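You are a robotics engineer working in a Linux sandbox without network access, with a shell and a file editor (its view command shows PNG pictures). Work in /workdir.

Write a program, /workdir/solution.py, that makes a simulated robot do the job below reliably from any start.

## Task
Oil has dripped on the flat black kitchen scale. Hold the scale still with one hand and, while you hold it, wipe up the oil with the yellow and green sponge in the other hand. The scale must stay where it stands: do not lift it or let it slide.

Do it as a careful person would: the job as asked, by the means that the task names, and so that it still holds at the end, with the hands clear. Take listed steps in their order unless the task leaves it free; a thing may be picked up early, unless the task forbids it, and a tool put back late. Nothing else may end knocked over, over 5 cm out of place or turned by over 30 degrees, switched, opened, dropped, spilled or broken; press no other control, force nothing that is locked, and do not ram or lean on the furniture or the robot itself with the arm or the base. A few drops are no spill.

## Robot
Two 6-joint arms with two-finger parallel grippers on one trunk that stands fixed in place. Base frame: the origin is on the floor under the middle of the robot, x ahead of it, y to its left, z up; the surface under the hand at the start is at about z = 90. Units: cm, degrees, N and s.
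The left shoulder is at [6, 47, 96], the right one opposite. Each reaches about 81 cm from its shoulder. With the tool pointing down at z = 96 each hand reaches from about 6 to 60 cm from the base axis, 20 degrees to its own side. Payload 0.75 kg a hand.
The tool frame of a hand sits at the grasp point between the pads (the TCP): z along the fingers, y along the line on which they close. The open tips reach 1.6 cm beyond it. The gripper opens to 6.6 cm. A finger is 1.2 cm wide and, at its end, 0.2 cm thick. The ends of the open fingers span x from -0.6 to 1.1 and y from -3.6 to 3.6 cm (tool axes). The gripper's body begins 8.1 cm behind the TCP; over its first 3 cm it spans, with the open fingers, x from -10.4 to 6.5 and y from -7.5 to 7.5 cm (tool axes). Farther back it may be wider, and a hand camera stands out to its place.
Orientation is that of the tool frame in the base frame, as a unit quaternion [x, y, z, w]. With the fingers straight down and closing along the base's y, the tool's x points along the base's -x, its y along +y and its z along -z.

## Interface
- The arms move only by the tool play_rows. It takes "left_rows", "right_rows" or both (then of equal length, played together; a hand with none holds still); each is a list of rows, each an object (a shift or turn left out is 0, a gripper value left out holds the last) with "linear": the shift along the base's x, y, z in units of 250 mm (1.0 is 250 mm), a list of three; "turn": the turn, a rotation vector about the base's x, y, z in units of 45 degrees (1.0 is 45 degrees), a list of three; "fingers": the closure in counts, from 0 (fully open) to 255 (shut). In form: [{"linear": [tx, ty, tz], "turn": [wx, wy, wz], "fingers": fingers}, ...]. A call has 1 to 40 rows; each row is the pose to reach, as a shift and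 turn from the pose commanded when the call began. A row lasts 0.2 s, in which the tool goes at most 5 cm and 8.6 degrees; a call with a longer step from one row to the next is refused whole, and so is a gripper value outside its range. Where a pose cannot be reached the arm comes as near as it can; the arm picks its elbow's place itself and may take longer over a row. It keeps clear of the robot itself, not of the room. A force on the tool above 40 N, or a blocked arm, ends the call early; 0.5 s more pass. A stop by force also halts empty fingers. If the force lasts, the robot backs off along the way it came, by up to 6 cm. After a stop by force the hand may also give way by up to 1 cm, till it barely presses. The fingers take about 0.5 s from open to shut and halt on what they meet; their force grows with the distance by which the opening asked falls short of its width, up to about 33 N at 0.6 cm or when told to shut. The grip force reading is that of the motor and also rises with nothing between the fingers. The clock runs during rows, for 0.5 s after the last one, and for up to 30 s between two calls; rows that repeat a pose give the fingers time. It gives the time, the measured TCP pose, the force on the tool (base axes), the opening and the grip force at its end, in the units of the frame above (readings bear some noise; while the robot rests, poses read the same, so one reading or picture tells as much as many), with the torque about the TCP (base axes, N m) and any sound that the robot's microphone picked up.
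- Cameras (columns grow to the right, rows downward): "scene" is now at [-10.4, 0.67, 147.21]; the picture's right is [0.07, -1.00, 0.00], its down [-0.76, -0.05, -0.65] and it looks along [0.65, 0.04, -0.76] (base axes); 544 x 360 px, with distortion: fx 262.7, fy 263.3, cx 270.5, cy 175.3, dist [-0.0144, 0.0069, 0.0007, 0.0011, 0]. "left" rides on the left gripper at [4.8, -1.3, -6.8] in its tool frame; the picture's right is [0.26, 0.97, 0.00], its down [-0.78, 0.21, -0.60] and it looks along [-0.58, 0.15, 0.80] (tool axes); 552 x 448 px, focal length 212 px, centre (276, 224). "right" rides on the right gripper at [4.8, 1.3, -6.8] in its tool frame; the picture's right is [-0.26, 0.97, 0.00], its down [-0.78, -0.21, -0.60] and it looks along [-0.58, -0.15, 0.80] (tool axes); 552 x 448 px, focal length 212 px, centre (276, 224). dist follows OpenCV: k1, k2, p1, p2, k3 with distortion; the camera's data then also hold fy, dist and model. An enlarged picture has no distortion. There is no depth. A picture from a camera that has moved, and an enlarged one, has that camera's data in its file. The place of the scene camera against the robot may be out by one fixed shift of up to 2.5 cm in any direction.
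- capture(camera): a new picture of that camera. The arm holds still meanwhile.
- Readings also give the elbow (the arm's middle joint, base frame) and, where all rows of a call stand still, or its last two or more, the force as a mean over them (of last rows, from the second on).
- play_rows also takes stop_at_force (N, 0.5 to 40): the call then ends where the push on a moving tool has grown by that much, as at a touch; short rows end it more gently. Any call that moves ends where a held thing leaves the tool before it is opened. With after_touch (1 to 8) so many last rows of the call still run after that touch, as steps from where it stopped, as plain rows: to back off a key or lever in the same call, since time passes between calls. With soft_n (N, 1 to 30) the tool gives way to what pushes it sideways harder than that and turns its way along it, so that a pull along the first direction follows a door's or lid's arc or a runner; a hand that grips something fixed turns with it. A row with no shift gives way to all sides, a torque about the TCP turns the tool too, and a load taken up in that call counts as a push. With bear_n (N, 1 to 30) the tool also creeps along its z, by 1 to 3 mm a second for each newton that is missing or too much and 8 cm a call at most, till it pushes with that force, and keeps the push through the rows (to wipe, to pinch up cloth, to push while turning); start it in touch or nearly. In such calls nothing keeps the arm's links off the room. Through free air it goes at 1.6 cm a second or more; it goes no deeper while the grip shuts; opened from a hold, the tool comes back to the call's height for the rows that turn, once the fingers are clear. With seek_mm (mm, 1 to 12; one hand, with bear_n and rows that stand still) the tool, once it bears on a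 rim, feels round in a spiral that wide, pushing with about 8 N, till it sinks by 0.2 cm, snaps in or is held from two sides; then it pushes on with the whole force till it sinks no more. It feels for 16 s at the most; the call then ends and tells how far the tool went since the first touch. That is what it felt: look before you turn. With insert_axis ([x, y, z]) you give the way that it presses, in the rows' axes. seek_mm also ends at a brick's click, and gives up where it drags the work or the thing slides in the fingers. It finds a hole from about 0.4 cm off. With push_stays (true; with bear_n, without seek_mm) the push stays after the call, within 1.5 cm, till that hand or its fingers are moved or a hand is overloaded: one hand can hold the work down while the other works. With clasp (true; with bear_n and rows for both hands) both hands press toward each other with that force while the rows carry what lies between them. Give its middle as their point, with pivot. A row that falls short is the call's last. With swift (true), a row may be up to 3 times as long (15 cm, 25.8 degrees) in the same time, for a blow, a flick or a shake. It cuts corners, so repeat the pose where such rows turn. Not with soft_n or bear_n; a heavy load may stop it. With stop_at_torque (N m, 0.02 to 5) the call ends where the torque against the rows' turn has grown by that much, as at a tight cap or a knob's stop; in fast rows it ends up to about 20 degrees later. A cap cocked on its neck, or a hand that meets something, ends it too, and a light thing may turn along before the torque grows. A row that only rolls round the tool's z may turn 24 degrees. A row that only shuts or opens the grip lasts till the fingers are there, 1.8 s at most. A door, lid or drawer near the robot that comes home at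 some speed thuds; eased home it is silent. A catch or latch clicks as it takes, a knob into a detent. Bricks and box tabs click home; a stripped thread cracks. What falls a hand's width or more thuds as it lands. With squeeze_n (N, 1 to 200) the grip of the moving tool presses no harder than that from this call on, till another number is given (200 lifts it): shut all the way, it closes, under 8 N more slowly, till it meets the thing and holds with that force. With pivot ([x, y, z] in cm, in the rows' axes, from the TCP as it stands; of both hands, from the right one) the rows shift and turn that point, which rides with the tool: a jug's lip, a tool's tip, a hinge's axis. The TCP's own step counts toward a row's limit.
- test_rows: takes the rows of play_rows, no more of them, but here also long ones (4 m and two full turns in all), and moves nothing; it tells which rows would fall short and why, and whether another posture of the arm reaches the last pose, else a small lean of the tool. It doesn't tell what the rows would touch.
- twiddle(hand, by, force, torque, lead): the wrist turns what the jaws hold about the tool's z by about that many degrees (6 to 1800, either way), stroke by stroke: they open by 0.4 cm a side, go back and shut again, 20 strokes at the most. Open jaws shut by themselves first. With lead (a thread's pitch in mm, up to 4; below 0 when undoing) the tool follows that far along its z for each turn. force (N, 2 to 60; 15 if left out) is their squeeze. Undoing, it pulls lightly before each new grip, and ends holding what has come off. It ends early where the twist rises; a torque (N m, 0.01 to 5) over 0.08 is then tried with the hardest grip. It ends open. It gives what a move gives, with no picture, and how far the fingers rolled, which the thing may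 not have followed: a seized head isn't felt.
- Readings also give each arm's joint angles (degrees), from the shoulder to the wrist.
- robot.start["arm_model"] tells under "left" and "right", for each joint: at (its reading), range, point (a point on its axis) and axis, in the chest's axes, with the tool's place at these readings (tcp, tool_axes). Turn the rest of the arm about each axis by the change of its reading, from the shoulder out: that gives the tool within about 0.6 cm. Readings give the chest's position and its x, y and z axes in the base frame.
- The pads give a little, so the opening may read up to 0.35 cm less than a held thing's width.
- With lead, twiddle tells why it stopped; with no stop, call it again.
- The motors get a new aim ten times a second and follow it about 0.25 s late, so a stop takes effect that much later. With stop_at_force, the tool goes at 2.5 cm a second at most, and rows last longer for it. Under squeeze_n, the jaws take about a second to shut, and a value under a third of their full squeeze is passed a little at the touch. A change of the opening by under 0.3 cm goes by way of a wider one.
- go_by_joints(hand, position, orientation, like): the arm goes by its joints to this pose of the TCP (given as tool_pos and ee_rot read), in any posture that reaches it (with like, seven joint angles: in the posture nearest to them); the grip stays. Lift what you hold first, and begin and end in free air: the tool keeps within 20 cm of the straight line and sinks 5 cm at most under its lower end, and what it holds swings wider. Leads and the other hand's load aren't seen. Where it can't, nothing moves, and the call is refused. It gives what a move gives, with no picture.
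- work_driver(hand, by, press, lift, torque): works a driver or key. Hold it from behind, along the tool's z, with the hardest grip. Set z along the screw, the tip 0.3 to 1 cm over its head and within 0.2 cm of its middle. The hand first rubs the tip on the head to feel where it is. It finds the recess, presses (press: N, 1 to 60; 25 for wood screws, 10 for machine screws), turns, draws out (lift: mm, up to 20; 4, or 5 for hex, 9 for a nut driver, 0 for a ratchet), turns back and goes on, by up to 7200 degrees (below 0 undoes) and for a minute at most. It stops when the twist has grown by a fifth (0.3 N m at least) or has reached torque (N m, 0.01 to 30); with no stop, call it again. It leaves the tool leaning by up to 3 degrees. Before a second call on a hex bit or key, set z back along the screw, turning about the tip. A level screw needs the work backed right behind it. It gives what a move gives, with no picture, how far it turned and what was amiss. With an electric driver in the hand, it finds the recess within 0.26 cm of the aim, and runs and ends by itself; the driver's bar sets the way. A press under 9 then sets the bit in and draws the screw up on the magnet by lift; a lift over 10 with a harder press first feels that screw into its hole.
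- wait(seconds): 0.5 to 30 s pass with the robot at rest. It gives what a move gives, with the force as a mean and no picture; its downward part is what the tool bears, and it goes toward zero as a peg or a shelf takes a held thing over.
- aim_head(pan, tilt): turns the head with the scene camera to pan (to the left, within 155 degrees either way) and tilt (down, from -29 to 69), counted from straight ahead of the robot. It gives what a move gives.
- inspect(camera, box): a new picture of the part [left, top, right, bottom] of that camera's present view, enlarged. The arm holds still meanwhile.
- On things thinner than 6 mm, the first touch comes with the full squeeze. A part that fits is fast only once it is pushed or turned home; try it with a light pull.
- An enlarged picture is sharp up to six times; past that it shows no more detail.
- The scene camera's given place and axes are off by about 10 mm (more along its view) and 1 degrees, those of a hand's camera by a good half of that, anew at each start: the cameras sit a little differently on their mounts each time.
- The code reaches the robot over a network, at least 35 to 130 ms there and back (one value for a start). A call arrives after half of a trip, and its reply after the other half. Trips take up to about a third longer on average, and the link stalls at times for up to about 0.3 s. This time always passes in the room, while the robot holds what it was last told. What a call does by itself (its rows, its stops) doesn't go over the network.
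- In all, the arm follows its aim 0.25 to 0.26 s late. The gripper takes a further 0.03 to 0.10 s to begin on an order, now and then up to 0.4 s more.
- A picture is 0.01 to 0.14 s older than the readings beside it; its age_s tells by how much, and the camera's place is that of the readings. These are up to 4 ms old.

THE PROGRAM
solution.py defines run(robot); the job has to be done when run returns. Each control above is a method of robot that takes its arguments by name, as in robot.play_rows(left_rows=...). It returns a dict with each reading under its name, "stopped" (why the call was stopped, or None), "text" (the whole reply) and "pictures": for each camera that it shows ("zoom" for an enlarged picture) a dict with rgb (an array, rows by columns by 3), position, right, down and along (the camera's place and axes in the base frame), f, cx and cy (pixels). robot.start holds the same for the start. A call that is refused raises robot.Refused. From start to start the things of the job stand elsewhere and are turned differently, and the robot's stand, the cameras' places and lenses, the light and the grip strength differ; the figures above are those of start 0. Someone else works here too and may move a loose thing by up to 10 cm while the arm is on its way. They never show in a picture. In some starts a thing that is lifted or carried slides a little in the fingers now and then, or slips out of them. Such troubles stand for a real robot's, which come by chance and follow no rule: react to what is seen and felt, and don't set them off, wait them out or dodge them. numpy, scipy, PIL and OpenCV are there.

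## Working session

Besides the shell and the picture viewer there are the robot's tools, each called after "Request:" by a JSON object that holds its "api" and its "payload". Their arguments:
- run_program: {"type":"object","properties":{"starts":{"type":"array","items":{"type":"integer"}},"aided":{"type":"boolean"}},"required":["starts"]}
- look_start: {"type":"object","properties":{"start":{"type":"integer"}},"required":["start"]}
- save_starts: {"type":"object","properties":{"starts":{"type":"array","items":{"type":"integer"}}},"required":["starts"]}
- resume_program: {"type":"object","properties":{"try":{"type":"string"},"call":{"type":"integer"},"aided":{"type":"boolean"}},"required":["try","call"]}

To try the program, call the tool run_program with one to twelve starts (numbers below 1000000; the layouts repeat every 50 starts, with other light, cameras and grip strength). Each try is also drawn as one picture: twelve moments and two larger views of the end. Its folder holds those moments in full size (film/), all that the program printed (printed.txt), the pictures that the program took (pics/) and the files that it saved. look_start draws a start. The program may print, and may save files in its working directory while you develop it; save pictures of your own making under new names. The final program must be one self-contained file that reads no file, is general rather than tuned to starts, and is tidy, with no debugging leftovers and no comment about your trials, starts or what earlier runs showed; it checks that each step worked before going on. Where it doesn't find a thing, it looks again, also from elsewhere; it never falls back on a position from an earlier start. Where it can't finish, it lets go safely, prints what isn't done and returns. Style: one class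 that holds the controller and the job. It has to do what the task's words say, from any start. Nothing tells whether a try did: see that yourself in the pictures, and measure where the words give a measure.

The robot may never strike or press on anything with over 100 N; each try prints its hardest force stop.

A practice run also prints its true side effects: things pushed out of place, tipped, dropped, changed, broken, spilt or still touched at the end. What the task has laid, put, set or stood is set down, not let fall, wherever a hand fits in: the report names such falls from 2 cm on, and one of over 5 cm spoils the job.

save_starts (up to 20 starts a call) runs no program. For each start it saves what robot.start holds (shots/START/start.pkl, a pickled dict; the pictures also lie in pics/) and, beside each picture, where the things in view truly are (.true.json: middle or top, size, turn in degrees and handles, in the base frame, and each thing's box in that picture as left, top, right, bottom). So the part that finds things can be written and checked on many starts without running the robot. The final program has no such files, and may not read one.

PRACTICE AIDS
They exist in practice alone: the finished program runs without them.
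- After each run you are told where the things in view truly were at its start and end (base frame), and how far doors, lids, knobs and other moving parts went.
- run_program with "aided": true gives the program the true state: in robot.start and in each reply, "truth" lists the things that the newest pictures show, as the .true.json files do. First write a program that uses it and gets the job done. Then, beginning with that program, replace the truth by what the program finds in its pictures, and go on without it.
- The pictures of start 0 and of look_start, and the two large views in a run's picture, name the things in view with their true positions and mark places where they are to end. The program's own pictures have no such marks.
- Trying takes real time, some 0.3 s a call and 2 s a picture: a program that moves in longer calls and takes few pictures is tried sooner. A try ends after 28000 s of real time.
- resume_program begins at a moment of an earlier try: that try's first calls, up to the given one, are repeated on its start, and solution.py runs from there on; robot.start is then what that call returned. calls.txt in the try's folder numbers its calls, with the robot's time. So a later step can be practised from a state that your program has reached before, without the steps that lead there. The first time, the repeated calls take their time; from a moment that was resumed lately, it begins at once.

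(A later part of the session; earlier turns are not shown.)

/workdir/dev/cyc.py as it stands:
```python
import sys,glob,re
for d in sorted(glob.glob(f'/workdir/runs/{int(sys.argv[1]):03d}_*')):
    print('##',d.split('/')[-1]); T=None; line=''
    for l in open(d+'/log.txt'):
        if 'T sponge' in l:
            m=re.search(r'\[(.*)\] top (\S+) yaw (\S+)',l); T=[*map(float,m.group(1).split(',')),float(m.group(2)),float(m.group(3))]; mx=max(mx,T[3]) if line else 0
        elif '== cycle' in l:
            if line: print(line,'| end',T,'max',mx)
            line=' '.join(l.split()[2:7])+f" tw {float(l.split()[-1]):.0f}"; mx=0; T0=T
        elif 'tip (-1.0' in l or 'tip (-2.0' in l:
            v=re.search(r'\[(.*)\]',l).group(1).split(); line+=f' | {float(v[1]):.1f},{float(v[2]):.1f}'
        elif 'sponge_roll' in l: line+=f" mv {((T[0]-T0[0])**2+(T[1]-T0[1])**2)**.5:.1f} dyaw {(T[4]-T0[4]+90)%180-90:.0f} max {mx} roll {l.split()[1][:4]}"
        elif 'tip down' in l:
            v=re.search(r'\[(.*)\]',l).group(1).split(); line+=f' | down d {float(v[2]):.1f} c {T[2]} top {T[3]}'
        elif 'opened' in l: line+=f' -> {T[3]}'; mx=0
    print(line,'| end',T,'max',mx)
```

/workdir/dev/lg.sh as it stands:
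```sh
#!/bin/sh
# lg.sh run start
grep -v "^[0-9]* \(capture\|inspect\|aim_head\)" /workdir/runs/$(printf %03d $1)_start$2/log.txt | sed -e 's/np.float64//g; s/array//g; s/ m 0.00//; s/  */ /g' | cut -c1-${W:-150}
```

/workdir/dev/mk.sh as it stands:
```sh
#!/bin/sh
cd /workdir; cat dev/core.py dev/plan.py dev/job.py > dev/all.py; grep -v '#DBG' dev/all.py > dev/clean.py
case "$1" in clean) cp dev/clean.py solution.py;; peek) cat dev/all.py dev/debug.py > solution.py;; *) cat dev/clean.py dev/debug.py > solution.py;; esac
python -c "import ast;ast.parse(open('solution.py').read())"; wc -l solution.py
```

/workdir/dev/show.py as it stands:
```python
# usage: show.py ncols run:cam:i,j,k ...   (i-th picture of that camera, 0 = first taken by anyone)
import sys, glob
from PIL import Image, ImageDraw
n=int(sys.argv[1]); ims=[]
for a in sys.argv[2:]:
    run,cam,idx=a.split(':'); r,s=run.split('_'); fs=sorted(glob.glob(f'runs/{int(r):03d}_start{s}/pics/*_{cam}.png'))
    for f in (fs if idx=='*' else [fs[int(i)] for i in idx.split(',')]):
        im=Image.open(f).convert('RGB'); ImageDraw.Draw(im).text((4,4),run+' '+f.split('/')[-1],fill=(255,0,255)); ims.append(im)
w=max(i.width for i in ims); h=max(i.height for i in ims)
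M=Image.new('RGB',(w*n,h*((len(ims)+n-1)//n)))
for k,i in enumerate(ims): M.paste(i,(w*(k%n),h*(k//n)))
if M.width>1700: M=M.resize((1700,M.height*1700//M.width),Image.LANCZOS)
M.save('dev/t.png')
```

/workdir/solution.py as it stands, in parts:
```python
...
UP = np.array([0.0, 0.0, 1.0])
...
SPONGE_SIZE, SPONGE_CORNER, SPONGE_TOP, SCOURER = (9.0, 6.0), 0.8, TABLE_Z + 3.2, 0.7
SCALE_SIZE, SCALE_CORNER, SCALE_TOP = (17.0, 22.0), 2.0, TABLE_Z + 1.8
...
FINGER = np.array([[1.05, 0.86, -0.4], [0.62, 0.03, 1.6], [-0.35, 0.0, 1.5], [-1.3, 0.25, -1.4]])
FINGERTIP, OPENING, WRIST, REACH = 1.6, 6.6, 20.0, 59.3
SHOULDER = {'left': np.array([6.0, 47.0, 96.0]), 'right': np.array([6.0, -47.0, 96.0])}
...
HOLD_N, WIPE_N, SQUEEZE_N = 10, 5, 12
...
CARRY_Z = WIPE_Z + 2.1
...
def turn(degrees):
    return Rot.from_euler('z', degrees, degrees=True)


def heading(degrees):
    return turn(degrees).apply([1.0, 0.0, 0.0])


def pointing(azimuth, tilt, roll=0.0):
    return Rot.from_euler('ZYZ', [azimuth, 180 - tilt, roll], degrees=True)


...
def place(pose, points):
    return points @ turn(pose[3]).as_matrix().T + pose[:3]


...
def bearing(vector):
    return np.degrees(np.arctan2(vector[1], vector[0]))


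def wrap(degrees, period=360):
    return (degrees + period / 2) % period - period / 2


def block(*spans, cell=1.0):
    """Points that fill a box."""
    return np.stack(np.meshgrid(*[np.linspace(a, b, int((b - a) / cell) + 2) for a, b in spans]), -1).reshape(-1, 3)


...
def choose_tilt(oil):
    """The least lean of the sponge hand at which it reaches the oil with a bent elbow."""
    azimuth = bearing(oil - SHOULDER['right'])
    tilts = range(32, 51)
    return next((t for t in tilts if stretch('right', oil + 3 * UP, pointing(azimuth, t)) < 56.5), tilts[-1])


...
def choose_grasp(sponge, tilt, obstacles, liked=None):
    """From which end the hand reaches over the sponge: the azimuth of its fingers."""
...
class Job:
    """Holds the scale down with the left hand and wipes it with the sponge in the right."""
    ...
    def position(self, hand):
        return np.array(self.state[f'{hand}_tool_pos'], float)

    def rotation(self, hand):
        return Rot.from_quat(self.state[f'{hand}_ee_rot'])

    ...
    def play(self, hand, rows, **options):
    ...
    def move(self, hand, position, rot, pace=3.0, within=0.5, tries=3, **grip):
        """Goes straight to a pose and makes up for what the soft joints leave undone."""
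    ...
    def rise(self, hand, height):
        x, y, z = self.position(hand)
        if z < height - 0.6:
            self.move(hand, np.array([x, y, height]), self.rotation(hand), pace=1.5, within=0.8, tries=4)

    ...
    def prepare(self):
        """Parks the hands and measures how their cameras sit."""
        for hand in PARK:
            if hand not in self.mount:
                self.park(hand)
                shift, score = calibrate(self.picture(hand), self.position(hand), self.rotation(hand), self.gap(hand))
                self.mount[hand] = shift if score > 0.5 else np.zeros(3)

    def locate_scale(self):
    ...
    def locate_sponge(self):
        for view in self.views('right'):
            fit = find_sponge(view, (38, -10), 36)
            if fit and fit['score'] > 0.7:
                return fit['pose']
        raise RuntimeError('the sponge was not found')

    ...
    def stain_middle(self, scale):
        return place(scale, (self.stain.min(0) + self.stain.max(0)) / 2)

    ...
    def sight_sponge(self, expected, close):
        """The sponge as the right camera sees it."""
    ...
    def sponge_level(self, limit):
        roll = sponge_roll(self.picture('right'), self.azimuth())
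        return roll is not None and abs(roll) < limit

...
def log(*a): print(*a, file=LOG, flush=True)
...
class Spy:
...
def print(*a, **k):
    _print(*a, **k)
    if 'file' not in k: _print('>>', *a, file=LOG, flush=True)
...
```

```bash
cd /workdir; python dev/cyc.py 14
```

```text
## 014_start0
0 side 1 tilt 46 tw 59 | -0.3,-1.4 | -1.1,-2.3 mv 1.1 dyaw -4 max 93.3 roll 0.46 | down d -0.6 c 93.1 top 95.8 -> 93.2 | end [46.6, -8.5, 91.6, 93.2, -86.0] max 0
1 side 1 tilt 46 tw 59 | -0.5,-1.1 | -1.5,-2.1 mv 1.5 dyaw -2 max 93.2 roll -0.2 | down d -0.4 c 93.0 top 95.6 -> 93.2 | end [46.3, -8.5, 91.6, 93.2, -90.0] max 0
2 side -1 tilt 46 tw 59 | -0.2,-1.6 | -0.9,-2.5 mv 1.2 dyaw -6 max 94.8 roll -22. | end [45.9, -8.9, 91.6, 93.2, 86.0] max 94.8
## 014_start13
0 side 1 tilt 44 tw 10 | -0.3,-0.4 | -0.9,-1.5 mv 0.2 dyaw 2 max 93.5 roll -2.8 | down d -0.6 c 92.1 top 94.7 -> 93.2 | end [43.6, -6.3, 91.6, 93.2, 46.0] max 0
1 side 1 tilt 44 tw 10 | -0.3,-0.3 | -1.0,-1.0 mv 0.4 dyaw 3 max 93.4 roll -0.6 | down d -0.9 c 91.7 top 93.7 -> 93.8 | end [39.6, -4.2, 91.6, 93.2, 15.0] max 93.2
2 side -1 tilt 44 tw 10 | -0.4,-0.9 | -1.2,-1.8 mv 0.6 dyaw -3 max 93.3 roll 3.01 | down d -1.0 c 91.9 top 94.0 -> 93.2 | end [40.5, -9.7, 91.6, 93.2, -6.0] max 93.2
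## 014_start2
0 side -1 tilt 32 tw -41 | -0.1,-1.5 | -1.1,-2.5 mv 1.3 dyaw 5 max 93.3 roll -5.1 | down d -0.9 c 92.9 top 95.5 -> 93.2 | end [47.4, -18.6, 93.2, 96.3, -7.0] max 96.3
1 side -1 tilt 32 tw -41 | end [42.8, -18.3, 103.5, 107.3, -21.0] max 107.3
## 014_start23
0 side -1 tilt 50 tw -47 | -0.2,-1.5 | -1.1,-2.4 mv 1.2 dyaw 6 max 93.2 roll 1.58 | down d -0.9 c 93.0 top 95.8 -> 93.2 | end [42.4, -20.8, 91.6, 93.2, -4.0] max 93.2
1 side -1 tilt 50 tw -47 | -0.4,-1.3 | -1.2,-2.2 mv 1.4 dyaw 5 max 93.2 roll 1.33 | down d -1.1 c 92.5 top 95.2 -> 93.2 | end [42.7, -21.7, 91.6, 93.2, -1.0] max 93.2
2 side 1 tilt 50 tw -47 | -0.5,-1.8 | -1.3,-2.9 mv 2.1 dyaw -9 max 96.9 roll -52. | end [42.7, -24.9, 93.1, 96.2, -11.0] max 96.9
## 014_start29
0 side 1 tilt 32 tw 28 | -0.4,-1.4 | -1.3,-2.6 mv 0.6 dyaw -3 max 93.2 roll 4.95 | down d -0.8 c 93.0 top 95.9 -> 93.2 | end [26.1, -22.5, 91.6, 93.2, 75.0] max 93.2
1 side 1 tilt 32 tw 28 | -0.5,-1.0 | -1.4,-2.2 mv 0.7 dyaw 2 max 94.7 roll 15.5 | end [26.4, -22.6, 91.6, 93.2, 77.0] max 94.7
2 side -1 tilt 32 tw 28 | -0.7,-1.8 | -1.6,-2.7 mv 1.5 dyaw 3 max 93.2 roll -7.3 | down d -1.0 c 93.3 top 96.0 -> 93.2 | end [27.1, -22.9, 93.3, 95.9, 73.0] max 95.9
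## 014_start7
0 side -1 tilt 32 tw -43 | -0.1,-1.6 | -1.1,-2.5 mv 1.0 dyaw 6 max 93.3 roll -7.2 | down d -0.8 c 93.1 top 95.7 -> 93.2 | end [41.5, -11.1, 91.6, 93.2, 7.0] max 93.2
1 side -1 tilt 32 tw -43 | -0.2,-1.6 | -1.1,-2.6 mv 1.0 dyaw 5 max 93.2 roll -7.4 | down d -1.2 c 92.9 top 95.6 -> 93.2 | end [42.1, -11.0, 94.2, 96.4, 13.0] max 96.4
2 side 1 tilt 32 tw -43 | -0.6,-2.8 | -1.4,-3.6 mv 4.3 dyaw -22 max 96.5 roll 89.6 | end [42.1, -15.3, 93.3, 96.5, -9.0] max 96.5
```

```bash
cd /workdir; for s in 2 7; do W=120 dev/lg.sh 14 $s | sed -n '/tip down/,/== cycle/p' | head -n 34; done; python dev/show.py 3 '14_2:right:-2,-1' '14_7:right:-5,-4,-3,-1'
```

```text
 tip down [ 1.27 0.26 -0.86] B z -0.79
28 35.3 r [ 48.56 -19.92 94.11] st 50.8 F [-0.6, 0.8, 4.5] gap 6.59 0.0 - 
 T sponge [47.1, -19.3, 91.6] top 93.2 yaw -3
 opened
29 36.7 move<rise r [ 48.48 -19.95 96.5 ] st 52.2 F [-8.0, -4.4, -7.3] gap 6.59 0.0 - 
 T sponge [47.2, -18.9, 92.7] top 95.4 yaw -8
30 37.8 move<rise r [ 48.51 -19.9 97.31] st 52.3 F [5.2, 3.9, -4.7] gap 6.59 0.0 - 
 T sponge [47.4, -18.6, 93.2] top 96.3 yaw -7
== cycle 1 side -1 tilt 32 twist -40.785977243063826
 tip down [ 1.28 0.25 -0.82] B z -0.8
28 38.5 r [ 42.74 -10.69 94.75] st 51.5 F [-1.7, -3.1, -2.0] gap 6.59 0.0 - 
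 T sponge [41.5, -11.0, 91.6] top 93.2 yaw 9
 opened
29 40.0 move<rise r [ 42.63 -10.9 96.59] st 52.5 F [-7.5, -7.0, -6.5] gap 6.59 0.1 - 
 T sponge [41.5, -11.1, 91.6] top 93.2 yaw 7
30 41.0 move<rise r [ 42.94 -10.71 97.34] st 52.9 F [-2.0, -3.7, -7.1] gap 6.59 0.1 - 
== cycle 1 side -1 tilt 32 twist -43.05845786572095
 tip down [ 1.23 0.18 -1.17] B z -1.15
50 71.5 r [ 42.8 -10.87 94.39] st 51.2 F [-1.3, -3.1, -0.8] gap 6.59 0.0 - 
 T sponge [41.6, -11.3, 91.6] top 93.2 yaw 13
 opened
51 72.9 move<rise r [ 42.51 -11.24 95.99] st 52.1 F [-3.1, -4.3, -8.0] gap 6.59 0.0 - 
 T sponge [41.7, -11.6, 92.8] top 95.0 yaw 13
52 74.1 move<rise r [ 42.84 -10.75 97.38] st 52.7 F [3.6, 4.5, -5.0] gap 6.59 0.0 - 
 T sponge [42.1, -11.0, 94.2] top 96.4 yaw 13
== cycle 2 side 1 tilt 32 twist -43.05845786572095
```

View /workdir/dev/t.png

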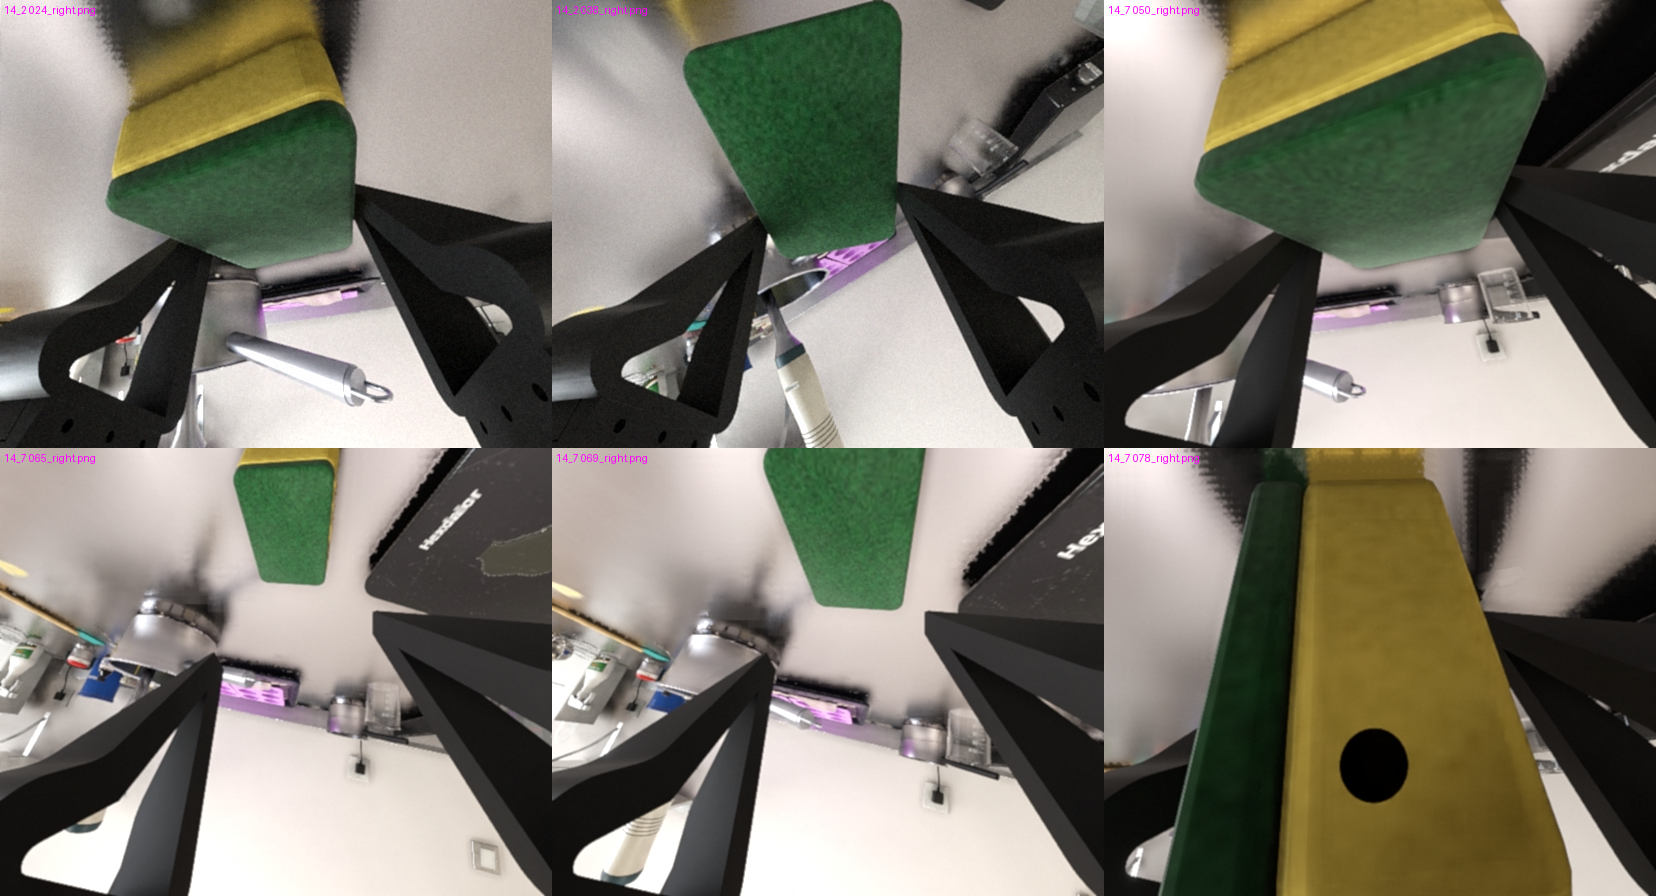

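```bash
cd /workdir; W=130 dev/lg.sh 14 0 | grep -n "heard\|== cycle\|move r" | head -n 40
```

```text
13:== cycle 0 side 1 tilt 46 twist 58.78368190849753
14:10 13.0 move r [ 47.42 -16.44 104.89] st 48.2 F [-14.9, -4.6, -2.9] gap 6.6 0.0 - 
16:12 15.1 move r [ 46.23 -11.39 101.12] st 46.8 F [1.4, -0.9, 5.5] gap 6.6 0.0 - 
18:14 16.9 move r [45.4 -8.63 97.55] st 46.2 F [0.8, -0.2, 5.6] gap 6.6 0.2 - 
40:24 33.9 move r [48.16 -4.78 99.41] st 59.5 F [-9.2, -4.9, -0.6] gap 2.94 9.8 - 
42:25 35.1 move r [47.71 -4.74 98.06] st 59.3 F [3.3, 1.0, 5.2] gap 2.94 9.5 - 
44:26 37.4 move r [46.5 -7.45 94.34] st 55.0 F [21.9, 15.2, 0.4] gap 2.91 9.5 - 
46:27 39.0 move r [46.53 -7.45 96.28] st 54.9 F [16.2, 12.1, -0.1] gap 2.91 9.6 - 
48:28 40.4 move r [46.39 -7.47 94.65] st 54.1 F [18.4, 14.1, 1.2] gap 2.91 9.2 - 
50:29 41.4 move r [46.65 -7.53 94.69] st 54.1 F [12.6, 9.1, 2.1] gap 2.91 9.6 - 
52:30 42.4 move r [46.55 -7.56 94.67] st 54.1 F [-13.3, -9.8, -4.0] gap 2.91 9.8 - 
60:== cycle 1 side 1 tilt 46 twist 58.78368190849753
61:34 49.0 move r [ 47.26 -15.48 105.69] st 48.0 F [17.2, 7.7, 0.5] gap 6.6 0.1 - 
63:36 51.1 move r [ 45.34 -12.92 100.56] st 43.8 F [15.5, 6.0, -1.0] gap 6.6 0.0 - 
65:38 53.0 move r [44.49 -9.15 98.96] st 44.2 F [-10.7, -8.3, 1.1] gap 6.6 0.0 - 
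66:39 54.2 move r [44.87 -8.95 97.63] st 44.5 F [-13.9, -6.2, -1.5] gap 6.6 0.0 - 
88:49 71.6 move r [49.43 -4.26 99.62] st 59.5 F [-20.7, -12.9, -4.3] gap 2.64 10.1 - 
90:50 72.8 move r [48.97 -4.14 97.1 ] st 59.1 F [9.4, 4.3, 4.0] gap 2.6 9.5 - 
92:51 75.0 move r [46.13 -7.7 95.06] st 53.9 F [21.1, 14.9, -0.7] gap 2.6 9.5 - 
94:52 76.0 move r [46.34 -8.01 96.48] st 53.9 F [19.1, 14.9, 0.2] gap 2.6 10.2 - 
96:53 77.4 move r [46.47 -8.05 95.58] st 52.9 F [16.4, 12.0, 6.4] gap 2.6 9.8 - 
98:54 78.6 move r [46.36 -8.08 95.5 ] st 52.9 F [-0.4, -0.2, 5.7] gap 2.6 10.2 - 
100:55 79.8 move r [45.99 -7.87 94.98] st 52.7 F [-0.1, 1.4, 10.1] gap 2.6 10.2 - 
108:== cycle 2 side -1 tilt 46 twist 58.78368190849753
109:59 86.4 move r [ 48.32 -15.91 106.37] st 55.9 F [-21.4, -6.4, -6.6] gap 6.6 0.1 - 
111:61 88.5 move r [ 47.96 -11.77 101.71] st 54.4 F [1.8, -0.7, 10.4] gap 6.57 0.0 - 
112:62 89.5 move r [ 47.72 -11.33 101.15] st 54.3 F [-2.7, -1.5, 9.1] gap 6.54 0.0 - 
114:64 91.3 move r [47.58 -8.93 96.76] st 54.2 F [-10.9, -5.5, 3.8] gap 6.57 0.1 - 
115:65 92.3 move r [47.54 -8.68 96.42] st 54.4 F [-9.6, -4.0, -0.4] gap 6.57 0.0 - 
```

View /workdir/runs/014_start0/film.png

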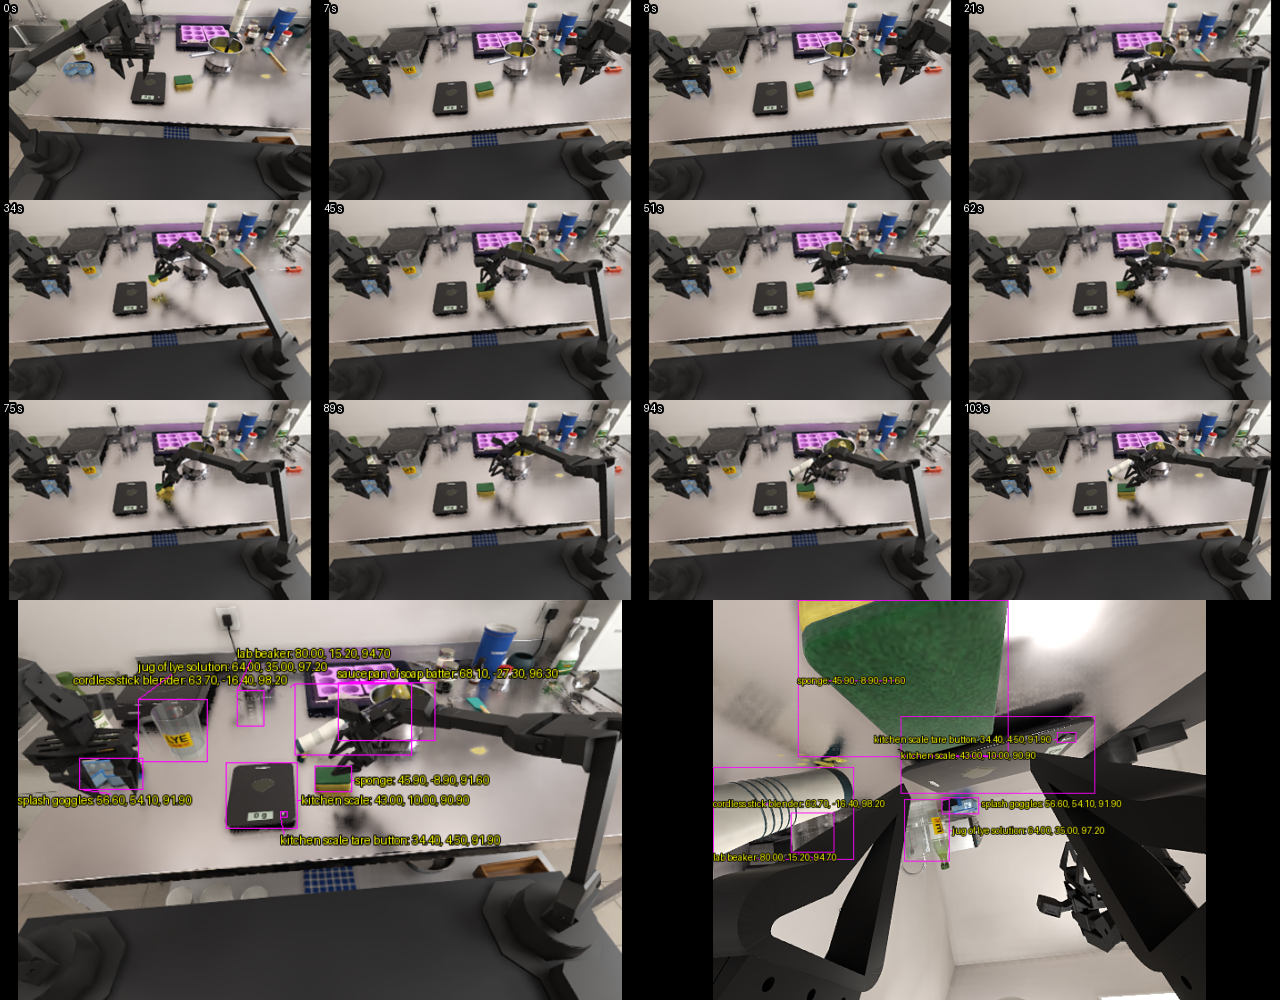

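```bash
cd /workdir; cat > dev/test_grip.py <<'EOF'


IN = [(-0.6, 0.8, 20), (-0.6, -0.3, 18), (-0.7, -1.0, 11), (-0.9, -1.5, 3), (-1.2, -1.6, 0)]
AHEAD, DEPTH, DIP = 0.3, 2.0, 27

def tip_of(j, sponge, tag):
    side = sponge['side']; rot = j.rotation('right'); out = []
    for s in (side, -side):
        tip = j.position('right') + Rot.from_rotvec([*sponge['tip'], 0], degrees=True).apply(rot.apply([FINGER[1, 0], s * OPENING / 2, FINGERTIP]))
        out.append(turn(-sponge['pose'][3]).apply(tip - sponge['pose'][:3]) * [1, side, 1] - [0, 3, 0])
    log('      tip', tag, out[0], 'B z', out[1][2].round(2))
    return out[0]

def glide(j, sponge, way):
    p0, r0 = j.beside(sponge, *way[0])
    for a, b in zip(way[:-1], way[1:]):
        rows = []
        for t in np.arange(1, 6) / 5:
            p, r = j.beside(sponge, *(np.array(a) + t * (np.array(b) - a)))
            rows.append({'linear': ((p - p0) / 25).tolist(), 'turn': ((r * r0.inv()).as_rotvec(degrees=True) / 45).tolist()})
        j.play('right', rows); p0, r0 = p, r
        tip_of(j, sponge, b)

def sink(j, z):
    for _ in range(5):
        left = j.position('right')[2] - z
        if left < 0.3: break
        j.play('right', [{'linear': [0, 0, -0.8 * left * t / 25]} for t in (0.34, 0.67, 1, 1)])

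def beside(self, sponge, height, aside, roll):
    middle, azimuth = sponge['pose'][:3], sponge['pose'][3]
    ahead, left = heading(azimuth), heading(azimuth + 90)
    side = sponge['side']
    rot = Rot.from_rotvec(-side * roll * ahead, degrees=True) * pointing(azimuth, self.tilt)
    back = 0.9 * np.tan(np.radians(self.tilt)) * max(height - 1.2, 0) - AHEAD
    fingertip = middle + side * (SPONGE_SIZE[1] / 2 + aside) * left + height * UP - back * ahead
    untip = Rot.from_rotvec([*-sponge['tip'], 0], degrees=True)
    return (fingertip - rot.apply([FINGER[1, 0], side * OPENING / 2, FINGERTIP]), untip * rot)
Job.beside = beside

def run(robot):
    j = Job(Spy(robot)); j.prepare(); j.locate_scale()
    j.scale = np.array([*j.scale_seen[:2], SCALE_TOP, j.scale_seen[3]]); j.tilt = choose_tilt(j.stain_middle(j.scale))
    scale = place(j.scale, block(*[(-side / 2, side / 2) for side in SCALE_SIZE], (0, 0)))
    pose = j.locate_sponge()
    pose[2:] = SPONGE_TOP, choose_grasp(pose, j.tilt, cKDTree(scale), None)
    side = 1 if (SHOULDER['right'] - pose[:3]) @ heading(pose[3] + 90) > 0 else -1
    sponge = {'pose': pose, 'tip': np.zeros(2), 'side': side}; home = None
    for cycle in range(3):
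        log('== cycle', cycle, 'side', sponge['side'], 'tilt', j.tilt, 'twist', wrap(pose[3] - bearing(pose[:3] - SHOULDER['right'])))
        j.move('right', *j.beside(sponge, 8, 0.8, 20), within=1.5)
        sponge = j.sight_sponge(sponge, close=False)
        for height in (4, 1.2):
            j.move('right', *j.beside(sponge, height, 0.8, 20), pace=1.2, within=0.6, tries=2)
            sponge = j.sight_sponge(sponge, close=True)
        home = home or sponge
        tip_of(j, sponge, 'hover')
        p, r = j.beside(sponge, *IN[0])
        j.move('right', p, r, pace=0.6, tries=1); sink(j, p[2])
        tip_of(j, sponge, 'beside')
        glide(j, sponge, IN)
        sink(j, j.beside(sponge, -DEPTH, 0, 0)[0][2]); tip_of(j, sponge, 'deep')
        if not j.sponge_level(12):
            log('!! not level'); j.rise('right', 98); return
        j.play('right', [{'fingers': 255}] * 3, squeeze_n=SQUEEZE_N)
        j.rise('right', CARRY_Z + 1)
        p, rot = j.beside(home, -DEPTH, 0.3, 0)
        j.move('right', np.array([p[0] - 5, p[1] + 2, CARRY_Z + 2]), rot, pace=2, within=2)
        az = home['pose'][3]
        nose = home['pose'][:3] + 4.5 * heading(az) - 3.2 * UP
        dip = Rot.from_rotvec(DIP * heading(az + 90), degrees=True)
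        p, rot = nose + dip.apply(p - nose), dip * rot
        j.move('right', p + 2.5 * UP, rot, pace=2, within=1)
        j.move('right', p + 0.3 * UP, rot, pace=0.8, tries=1); sink(j, p[2])
        tip_of(j, home, 'down')
        j.play('right', [{'fingers': 0}] * 4)
        log('      opened')
        j.rise('right', 99); sponge = home
EOF
dev/mk.sh peek; cat dev/test_grip.py >> solution.py
cat > dev/cyc.py <<'EOF'
import sys,glob,re
for d in sorted(glob.glob(f'/workdir/runs/{int(sys.argv[1]):03d}_*')):
    print('##',d.split('/')[-1]); T=None; line=''
    for l in open(d+'/log.txt'):
        if 'T sponge' in l:
            m=re.search(r'\[(.*)\] top (\S+) yaw (\S+)',l); T=[*map(float,m.group(1).split(',')),float(m.group(2)),float(m.group(3))]; mx=max(mx,T[3]) if line else 0
        elif '== cycle' in l:
            if line: print(line,'| end',T,'max',mx)
            line=' '.join(l.split()[2:7]).replace('side ','s').replace('tilt ','t')+f" tw {float(l.split()[-1]):.0f}"; mx=0; T0=T
        elif 'tip beside' in l or 'tip (-0.7' in l or 'tip deep' in l:
            v=re.search(r'\[(.*)\]',l).group(1).split(); line+=f' | {float(v[1]):.1f},{float(v[2]):.1f}'
            if 'beside' not in l: line+=f" mv {((T[0]-T0[0])**2+(T[1]-T0[1])**2)**.5:.1f} dy {(T[4]-T0[4]+90)%180-90:.0f}"
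        elif 'sponge_roll' in l: line+=f" max {mx} roll {l.split()[1][:4]}"
        elif 'tip down' in l:
            v=re.search(r'\[(.*)\]',l).group(1).split(); line+=f' | d {float(v[2]):.1f} c {T[2]} top {T[3]}'
        elif 'opened' in l: line+=f' -> {T[3]}'; mx=0
    print(line,'| end',T,'max',mx)
EOF
```

```text
729 solution.py
```

Request:
{"api": "run_program", "payload": {"starts": [13,23,0,29,2,7], "aided": true}}

```text
start 13: the program ran to its end; ended at 116 s after 85 calls; force stops 0; side effects: none; picture: runs/015_start13/film.png
truly, at the start (base frame, cm): sponge middle [46.7, -8.6, 91.6]; kitchen scale middle [43.9, 10.1, 90.9], turned 2.0 degrees; probe thermometer middle [58.0, -87.1, 90.9], turned -90.0 degrees; jug of lye solution middle [64.0, 35.0, 97.2], turned 110.0 degrees; spatula with a wooden handle middle [73.5, -68.5, 90.6], turned -178.0 degrees
truly, at the end (base frame, cm): sponge middle [46.7, -8.9, 91.6]; kitchen scale middle [43.9, 10.1, 90.9], turned 2.0 degrees; kitchen scale tare button middle [49.7, 1.7, 91.9], slid to -0.0 (shut 0.0, open 0.2); saucepan of soap batter middle [68.5, -26.5, 96.3], turned -90.0 degrees; cordless stick blender middle [67.5, -33.5, 108.5], turned -90.0 degrees; splash goggles middle [56.6, 54.1, 91.9], turned -87.0 degrees; jug of lye solution middle [64.0, 35.0, 97.2], turned 110.0 degrees; lab beaker middle [80.0, 15.2, 94.7], turned -90.0 degrees
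truly, parts that move: kitchen scale tare button slides from 0 (shut) to 2 (open) mm: -0 at the start, -0 to -0 on the way, -0 at the end

start 23: the program ran to its end; ended at 114 s after 83 calls; force stops 0; side effects: none; picture: runs/015_start23/film.png
truly, at the start (base frame, cm): sponge middle [42.4, -19.8, 91.6]; kitchen scale middle [49.1, 10.5, 90.9], turned 60.0 degrees; kitchen scale tare button middle [59.3, 11.0, 91.9], slid to -0.0 (shut 0.0, open 0.2); probe thermometer middle [63.0, -87.1, 90.9], turned -90.0 degrees
truly, at the end (base frame, cm): sponge middle [42.6, -23.8, 91.6]; kitchen scale middle [49.1, 10.5, 90.9], turned 60.0 degrees; saucepan of soap batter middle [73.5, -26.4, 96.3], turned -90.0 degrees; cordless stick blender middle [72.5, -33.5, 108.5], turned -90.0 degrees; kitchen scale tare button middle [59.3, 11.0, 91.9], slid to -0.0 (shut 0.0, open 0.2); splash goggles middle [61.6, 54.1, 91.9], turned -87.0 degrees; jug of lye solution middle [69.0, 35.0, 97.2], turned 110.0 degrees
truly, parts that move: kitchen scale tare button slides from 0 (shut) to 2 (open) mm: -0 at the start, -0 to -0 on the way, -0 at the end

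start 0: the program ran to its end; ended at 114 s after 81 calls; force stops 0; side effects: none; picture: runs/015_start0/film.png
truly, at the start (base frame, cm): sponge middle [47.0, -7.9, 91.6]; kitchen scale middle [43.0, 10.0, 90.9], turned -90.0 degrees; kitchen scale tare button middle [34.4, 4.5, 91.9], slid to -0.0 (shut 0.0, open 0.2); probe thermometer middle [58.0, -87.1, 90.9], turned -90.0 degrees; spatula with a wooden handle middle [73.5, -68.5, 90.6], turned -178.0 degrees
truly, at the end (base frame, cm): sponge middle [46.8, -7.9, 91.6]; kitchen scale middle [43.0, 10.0, 90.9], turned -90.0 degrees; kitchen scale tare button middle [34.4, 4.5, 91.9], slid to -0.0 (shut 0.0, open 0.2); saucepan of soap batter middle [68.9, -26.3, 96.3], turned -92.0 degrees; cordless stick blender middle [67.6, -33.3, 108.5], turned -92.0 degrees; splash goggles middle [56.6, 54.1, 91.9], turned -87.0 degrees; jug of lye solution middle [64.0, 35.0, 97.2], turned 110.0 degrees; lab beaker middle [80.0, 15.2, 94.7], turned -90.0 degrees
truly, parts that move: kitchen scale tare button slides from 0 (shut) to 2 (open) mm: -0 at the start, -0 to -0 on the way, -0 at the end

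start 29: the program crashed; ended at 68 s after 47 calls; force stops 0; side effects: sponge tipped; sponge on the floor; picture: runs/015_start29/film.png
truly, at the start (base frame, cm): sponge middle [27.2, -22.3, 91.6]; kitchen scale middle [41.6, -0.4, 90.9], turned -51.0 degrees; kitchen scale tare button middle [38.5, -10.1, 91.9], slid to -0.0 (shut 0.0, open 0.2); cordless stick blender middle [67.5, -43.5, 108.5], turned -90.0 degrees; saucepan of soap batter middle [68.5, -36.5, 96.3], turned -90.0 degrees; jug of lye solution middle [64.0, 25.0, 97.2], turned 110.0 degrees
truly, at the end (base frame, cm): sponge middle [27.1, -21.5, 66.5]; kitchen scale middle [41.6, -0.4, 90.9], turned -51.0 degrees; kitchen scale tare button middle [38.5, -10.1, 91.9], slid to -0.0 (shut 0.0, open 0.2); splash goggles middle [56.6, 44.1, 91.9], turned -87.0 degrees; jug of lye solution middle [64.0, 25.0, 97.2], turned 110.0 degrees; lid middle [68.0, 49.0, 113.3], turned -70.0 degrees; bottle of olive oil middle [68.0, 49.0, 101.9], turned -70.0 degrees
truly, parts that move: kitchen scale tare button slides from 0 (shut) to 2 (open) mm: -0 at the start, -0 to -0 on the way, -0 at the end
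Traceback (most recent call last):
  File "solution.py", line 795, in run
    j.rise('right', CARRY_Z + 1)
    ~~~~~~^^^^^^^^^^^^^^^^^^^^^^
  File "solution.py", line 411, in rise
    self.move(hand, np.array([x, y, height]), self.rotation(hand), pace=1.5, within=0.8, tries=4)
    ~~~~~~~~~^^^^^^^^^^^^^^^^^^^^^^^^^^^^^^^^^^^^^^^^^^^^^^^^^^^^^^^^^^^^^^^^^^^^^^^^^^^^^^^^^^^^
  File "solution.py", line 398, in move
    self.play(hand, [{'linear': (t * shift / 25).tolist(), 'turn': (t * twist / 45).tolist(), **grip}
    ~~~~~~~~~^^^^^^^^^^^^^^^^^^^^^^^^^^^^^^^^^^^^^^^^^^^^^^^^^^^^^^^^^^^^^^^^^^^^^^^^^^^^^^^^^^^^^^^^
  File "solution.py", line 389, in play
    raise RuntimeError(f"the {hand} hand was stopped: {self.state['stopped']}")
RuntimeError: the right hand was stopped: stopped in row 2 (right hand): the held thing left the tool; the commanded pose is now the measured one

start 2: the program crashed; ended at 31 s after 26 calls; force stops 0; side effects: none; picture: runs/015_start2/film.png
truly, at the start (base frame, cm): sponge middle [46.9, -18.8, 91.6]; kitchen scale middle [42.0, 3.3, 90.9], turned -40.0 degrees; probe thermometer middle [58.0, -92.1, 90.9], turned -90.0 degrees; jug of lye solution middle [64.0, 30.0, 97.2], turned 110.0 degrees
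truly, at the end (base frame, cm): sponge middle [46.4, -18.0, 91.6]; kitchen scale middle [42.0, 3.3, 90.9], turned -40.0 degrees; kitchen scale tare button middle [40.7, -6.8, 91.9], slid to -0.0 (shut 0.0, open 0.2); saucepan of soap batter middle [68.5, -31.5, 96.3], turned -90.0 degrees; cordless stick blender middle [67.5, -38.5, 108.5], turned -90.0 degrees; splash goggles middle [56.6, 49.1, 91.9], turned -87.0 degrees; jug of lye solution middle [64.0, 30.0, 97.2], turned 110.0 degrees; lid middle [68.0, 54.0, 113.3], turned -70.0 degrees
truly, parts that move: kitchen scale tare button slides from 0 (shut) to 2 (open) mm: -0 at the start, -0 to -0 on the way, -0 at the end
Traceback (most recent call last):
  File "solution.py", line 797, in run
    j.move('right', np.array([p[0] - 5, p[1] + 2, CARRY_Z + 2]), rot, pace=2, within=2)
    ~~~~~~^^^^^^^^^^^^^^^^^^^^^^^^^^^^^^^^^^^^^^^^^^^^^^^^^^^^^^^^^^^^^^^^^^^^^^^^^^^^^
  File "solution.py", line 398, in move
    self.play(hand, [{'linear': (t * shift / 25).tolist(), 'turn': (t * twist / 45).tolist(), **grip}
    ~~~~~~~~~^^^^^^^^^^^^^^^^^^^^^^^^^^^^^^^^^^^^^^^^^^^^^^^^^^^^^^^^^^^^^^^^^^^^^^^^^^^^^^^^^^^^^^^^
  File "solution.py", line 389, in play
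    raise RuntimeError(f"the {hand} hand was stopped: {self.state['stopped']}")
RuntimeError: the right hand was stopped: stopped in row 4 (right hand): the held thing left the tool; the commanded pose is now the measured one

start 7: the program crashed; ended at 34 s after 27 calls; force stops 0; side effects: none; picture: runs/015_start7/film.png
truly, at the start (base frame, cm): sponge middle [41.4, -10.7, 91.6]; kitchen scale middle [42.8, 7.0, 90.9], turned 168.0 degrees; kitchen scale tare button middle [39.3, 16.6, 91.9], slid to -0.0 (shut 0.0, open 0.2); jug of lye solution middle [64.0, 30.0, 97.2], turned 110.0 degrees; splash goggles middle [56.6, 49.1, 91.9], turned -87.0 degrees
truly, at the end (base frame, cm): sponge middle [38.6, -10.2, 91.6]; kitchen scale middle [42.8, 7.0, 90.9], turned 168.0 degrees; kitchen scale tare button middle [39.3, 16.6, 91.9], slid to -0.0 (shut 0.0, open 0.2); splash goggles middle [56.6, 49.1, 91.9], turned -87.0 degrees; saucepan of soap batter middle [68.5, -31.4, 96.3], turned -90.0 degrees; jug of lye solution middle [64.0, 30.0, 97.2], turned 110.0 degrees; cordless stick blender middle [67.5, -38.5, 108.5], turned -90.0 degrees; lab beaker middle [80.0, 10.2, 94.7], turned -90.0 degrees
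truly, parts that move: kitchen scale tare button slides from 0 (shut) to 2 (open) mm: -0 at the start, -0 to -0 on the way, -0 at the end
Traceback (most recent call last):
  File "solution.py", line 802, in run
    j.move('right', p + 2.5 * UP, rot, pace=2, within=1)
    ~~~~~~^^^^^^^^^^^^^^^^^^^^^^^^^^^^^^^^^^^^^^^^^^^^^^
  File "solution.py", line 398, in move
    self.play(hand, [{'linear': (t * shift / 25).tolist(), 'turn': (t * twist / 45).tolist(), **grip}
    ~~~~~~~~~^^^^^^^^^^^^^^^^^^^^^^^^^^^^^^^^^^^^^^^^^^^^^^^^^^^^^^^^^^^^^^^^^^^^^^^^^^^^^^^^^^^^^^^^
  File "solution.py", line 389, in play
    raise RuntimeError(f"the {hand} hand was stopped: {self.state['stopped']}")
RuntimeError: the right hand was stopped: stopped in row 6 (right hand): the held thing left the tool; the commanded pose is now the measured one
```

```bash
cd /workdir; python dev/cyc.py 15
```

```text
## 015_start0
0 s1 t46 tw 59 | 0.8,-0.5 | -0.7,-1.1 mv 0.6 dy -1 | -1.3,-1.7 mv 1.2 dy -3 max 93.2 roll 0.13 | d -0.1 c 92.2 top 94.8 -> 93.2 | end [48.4, -6.8, 91.6, 93.2, 87.0] max 0
1 s1 t46 tw 59 | 0.5,-0.4 | -0.9,-1.0 mv 0.8 dy -1 | -1.5,-1.8 mv 1.5 dy -3 max 93.2 roll -0.1 | d -0.5 c 92.8 top 95.8 -> 93.2 | end [46.7, -8.2, 91.6, 93.2, -83.0] max 0
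2 s1 t46 tw 59 | 0.8,-0.5 | -0.8,-1.0 mv 0.6 dy 0 | -1.4,-1.9 mv 1.3 dy -1 max 93.2 roll -1.2 | d -0.2 c 92.9 top 95.9 -> 93.2 | end [46.8, -7.9, 91.6, 93.2, -80.0] max 0
## 015_start13
0 s1 t44 tw 10 | 0.8,-0.6 | -0.6,-1.1 mv 0.3 dy 1 | -1.3,-1.9 mv 0.9 dy 0 max 93.2 roll 0.88 | d -0.2 c 93.1 top 96.1 -> 93.2 | end [46.9, -8.9, 91.6, 93.2, 48.0] max 0
1 s1 t44 tw 10 | 0.9,-0.4 | -0.8,-1.0 mv 0.5 dy 1 | -1.4,-1.7 mv 0.9 dy 2 max 93.2 roll 0.38 | d 0.0 c 93.4 top 96.7 -> 93.2 | end [46.7, -9.1, 91.6, 93.2, 50.0] max 0
2 s1 t44 tw 10 | 0.8,-0.4 | -0.8,-1.1 mv 0.4 dy 2 | -1.4,-1.7 mv 1.0 dy 1 max 93.2 roll 0.45 | d -0.1 c 93.2 top 96.4 -> 93.2 | end [46.7, -8.9, 91.6, 93.2, 50.0] max 0
## 015_start2
0 s-1 t32 tw -41 | 0.8,-0.8 | -0.6,-1.2 mv 0.7 dy 1 | -1.2,-1.8 mv 1.4 dy 3 max 93.2 roll -2.3 | end [46.4, -18.0, 91.6, 93.2, 6.0] max 97.6
## 015_start23
0 s-1 t50 tw -46 | 0.8,-0.4 | -0.8,-1.0 mv 0.9 dy 1 | -1.4,-1.8 mv 1.6 dy 2 max 93.2 roll 2.49 | d -0.1 c 92.1 top 94.5 -> 93.2 | end [43.0, -24.1, 91.6, 93.2, -12.0] max 93.2
1 s-1 t50 tw -46 | 0.8,-0.5 | -0.7,-1.1 mv 0.8 dy 0 | -1.5,-1.8 mv 1.7 dy 2 max 93.2 roll 2.80 | d -0.2 c 92.2 top 94.6 -> 93.3 | end [43.6, -20.6, 91.6, 93.2, -8.0] max 93.2
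2 s-1 t50 tw -46 | 0.3,-0.5 | -1.1,-1.2 mv 1.1 dy 2 | -1.6,-1.9 mv 1.8 dy 3 max 93.2 roll 2.21 | d -0.1 c 92.1 top 94.6 -> 93.2 | end [42.6, -23.8, 91.6, 93.2, -18.0] max 93.2
## 015_start29
0 s1 t32 tw 28 | 0.8,-0.7 | -0.7,-1.3 mv 0.1 dy -1 | -1.2,-1.8 mv 0.7 dy -1 max 93.2 roll 2.56 | d -0.1 c 93.0 top 96.2 -> 93.2 | end [24.7, -22.2, 91.6, 93.2, -84.0] max 0
1 s1 t32 tw 28 | 0.8,-0.6 | -0.5,-1.2 mv 0.3 dy 0 | -1.1,-1.7 mv 0.9 dy 1 max 93.2 roll -1.0 | end [23.5, -22.5, 75.9, 78.6, -83.0] max 95.4
## 015_start7
0 s-1 t32 tw -43 | 1.0,-0.8 | -0.5,-1.3 mv 0.4 dy 0 | -1.2,-1.7 mv 1.1 dy 3 max 93.2 roll -3.6 | end [38.6, -10.2, 91.6, 93.2, 16.0] max 98.1
```

```bash
cd /workdir; sed -i 's/AHEAD, DEPTH, DIP = 0.3, 2.0, 27/AHEAD, DEPTH, DIP = 0.3, 2.55, 27\nSQUEEZE_N = 7/' dev/test_grip.py; dev/mk.sh peek; cat dev/test_grip.py >> solution.py
```

```text
729 solution.py
```

Request:
{"api": "run_program", "payload": {"starts": [23,29,2,7], "aided": true}}

```text
start 23: the program ran to its end; ended at 114 s after 87 calls; force stops 0; side effects: sponge is still touched; picture: runs/016_start23/film.png
truly, at the start (base frame, cm): sponge middle [42.4, -19.8, 91.6]; kitchen scale middle [49.1, 10.5, 90.9], turned 60.0 degrees; kitchen scale tare button middle [59.3, 11.0, 91.9], slid to -0.0 (shut 0.0, open 0.2); probe thermometer middle [63.0, -87.1, 90.9], turned -90.0 degrees
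truly, at the end (base frame, cm): sponge middle [42.6, -20.0, 95.7]; kitchen scale middle [49.1, 10.5, 90.9], turned 60.0 degrees; saucepan of soap batter middle [73.5, -26.4, 96.3], turned -90.0 degrees; cordless stick blender middle [72.5, -33.5, 108.5], turned -90.0 degrees; kitchen scale tare button middle [59.3, 11.0, 91.9], slid to -0.0 (shut 0.0, open 0.2); splash goggles middle [61.6, 54.1, 91.9], turned -87.0 degrees; jug of lye solution middle [69.0, 35.0, 97.2], turned 110.0 degrees
truly, parts that move: kitchen scale tare button slides from 0 (shut) to 2 (open) mm: -0 at the start, -0 to -0 on the way, -0 at the end

start 29: the program ran to its end; ended at 111 s after 83 calls; force stops 0; side effects: none; picture: runs/016_start29/film.png
truly, at the start (base frame, cm): sponge middle [27.2, -22.3, 91.6]; kitchen scale middle [41.6, -0.4, 90.9], turned -51.0 degrees; kitchen scale tare button middle [38.5, -10.1, 91.9], slid to -0.0 (shut 0.0, open 0.2); cordless stick blender middle [67.5, -43.5, 108.5], turned -90.0 degrees; saucepan of soap batter middle [68.5, -36.5, 96.3], turned -90.0 degrees; jug of lye solution middle [64.0, 25.0, 97.2], turned 110.0 degrees
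truly, at the end (base frame, cm): sponge middle [26.8, -22.7, 91.6]; kitchen scale middle [41.6, -0.4, 90.9], turned -51.0 degrees; kitchen scale tare button middle [38.5, -10.1, 91.9], slid to -0.0 (shut 0.0, open 0.2); splash goggles middle [56.6, 44.1, 91.9], turned -87.0 degrees; jug of lye solution middle [64.0, 25.0, 97.2], turned 110.0 degrees; lid middle [68.0, 49.0, 113.3], turned -70.0 degrees; bottle of olive oil middle [68.0, 49.0, 101.9], turned -70.0 degrees
truly, parts that move: kitchen scale tare button slides from 0 (shut) to 2 (open) mm: -0 at the start, -0 to -0 on the way, -0 at the end

start 2: the program ran to its end; ended at 110 s after 87 calls; force stops 0; side effects: none; picture: runs/016_start2/film.png
truly, at the start (base frame, cm): sponge middle [46.9, -18.8, 91.6]; kitchen scale middle [42.0, 3.3, 90.9], turned -40.0 degrees; probe thermometer middle [58.0, -92.1, 90.9], turned -90.0 degrees; jug of lye solution middle [64.0, 30.0, 97.2], turned 110.0 degrees
truly, at the end (base frame, cm): sponge middle [47.1, -19.3, 91.6]; kitchen scale middle [42.0, 3.3, 90.9], turned -40.0 degrees; kitchen scale tare button middle [40.7, -6.8, 91.9], slid to -0.0 (shut 0.0, open 0.2); saucepan of soap batter middle [68.5, -31.5, 96.3], turned -90.0 degrees; cordless stick blender middle [67.5, -38.5, 108.5], turned -90.0 degrees; splash goggles middle [56.6, 49.1, 91.9], turned -87.0 degrees; jug of lye solution middle [64.0, 30.0, 97.2], turned 110.0 degrees; lab beaker middle [80.0, 10.2, 94.7], turned -90.0 degrees; lid middle [68.0, 54.0, 113.3], turned -70.0 degrees
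truly, parts that move: kitchen scale tare button slides from 0 (shut) to 2 (open) mm: -0 at the start, -0 to -0 on the way, -0 at the end

start 7: the program ran to its end; ended at 113 s after 87 calls; force stops 0; side effects: sponge is still touched; picture: runs/016_start7/film.png
truly, at the start (base frame, cm): sponge middle [41.4, -10.7, 91.6]; kitchen scale middle [42.8, 7.0, 90.9], turned 168.0 degrees; kitchen scale tare button middle [39.3, 16.6, 91.9], slid to -0.0 (shut 0.0, open 0.2); jug of lye solution middle [64.0, 30.0, 97.2], turned 110.0 degrees; splash goggles middle [56.6, 49.1, 91.9], turned -87.0 degrees
truly, at the end (base frame, cm): sponge middle [42.9, -10.8, 97.0]; kitchen scale middle [42.8, 7.0, 90.9], turned 168.0 degrees; kitchen scale tare button middle [39.3, 16.6, 91.9], slid to -0.0 (shut 0.0, open 0.2); splash goggles middle [56.6, 49.1, 91.9], turned -87.0 degrees; saucepan of soap batter middle [68.5, -31.4, 96.3], turned -90.0 degrees; jug of lye solution middle [64.0, 30.0, 97.2], turned 110.0 degrees; cordless stick blender middle [67.5, -38.5, 108.5], turned -90.0 degrees; lab beaker middle [80.0, 10.2, 94.7], turned -90.0 degrees
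truly, parts that move: kitchen scale tare button slides from 0 (shut) to 2 (open) mm: -0 at the start, -0 to -0 on the way, -0 at the end
```

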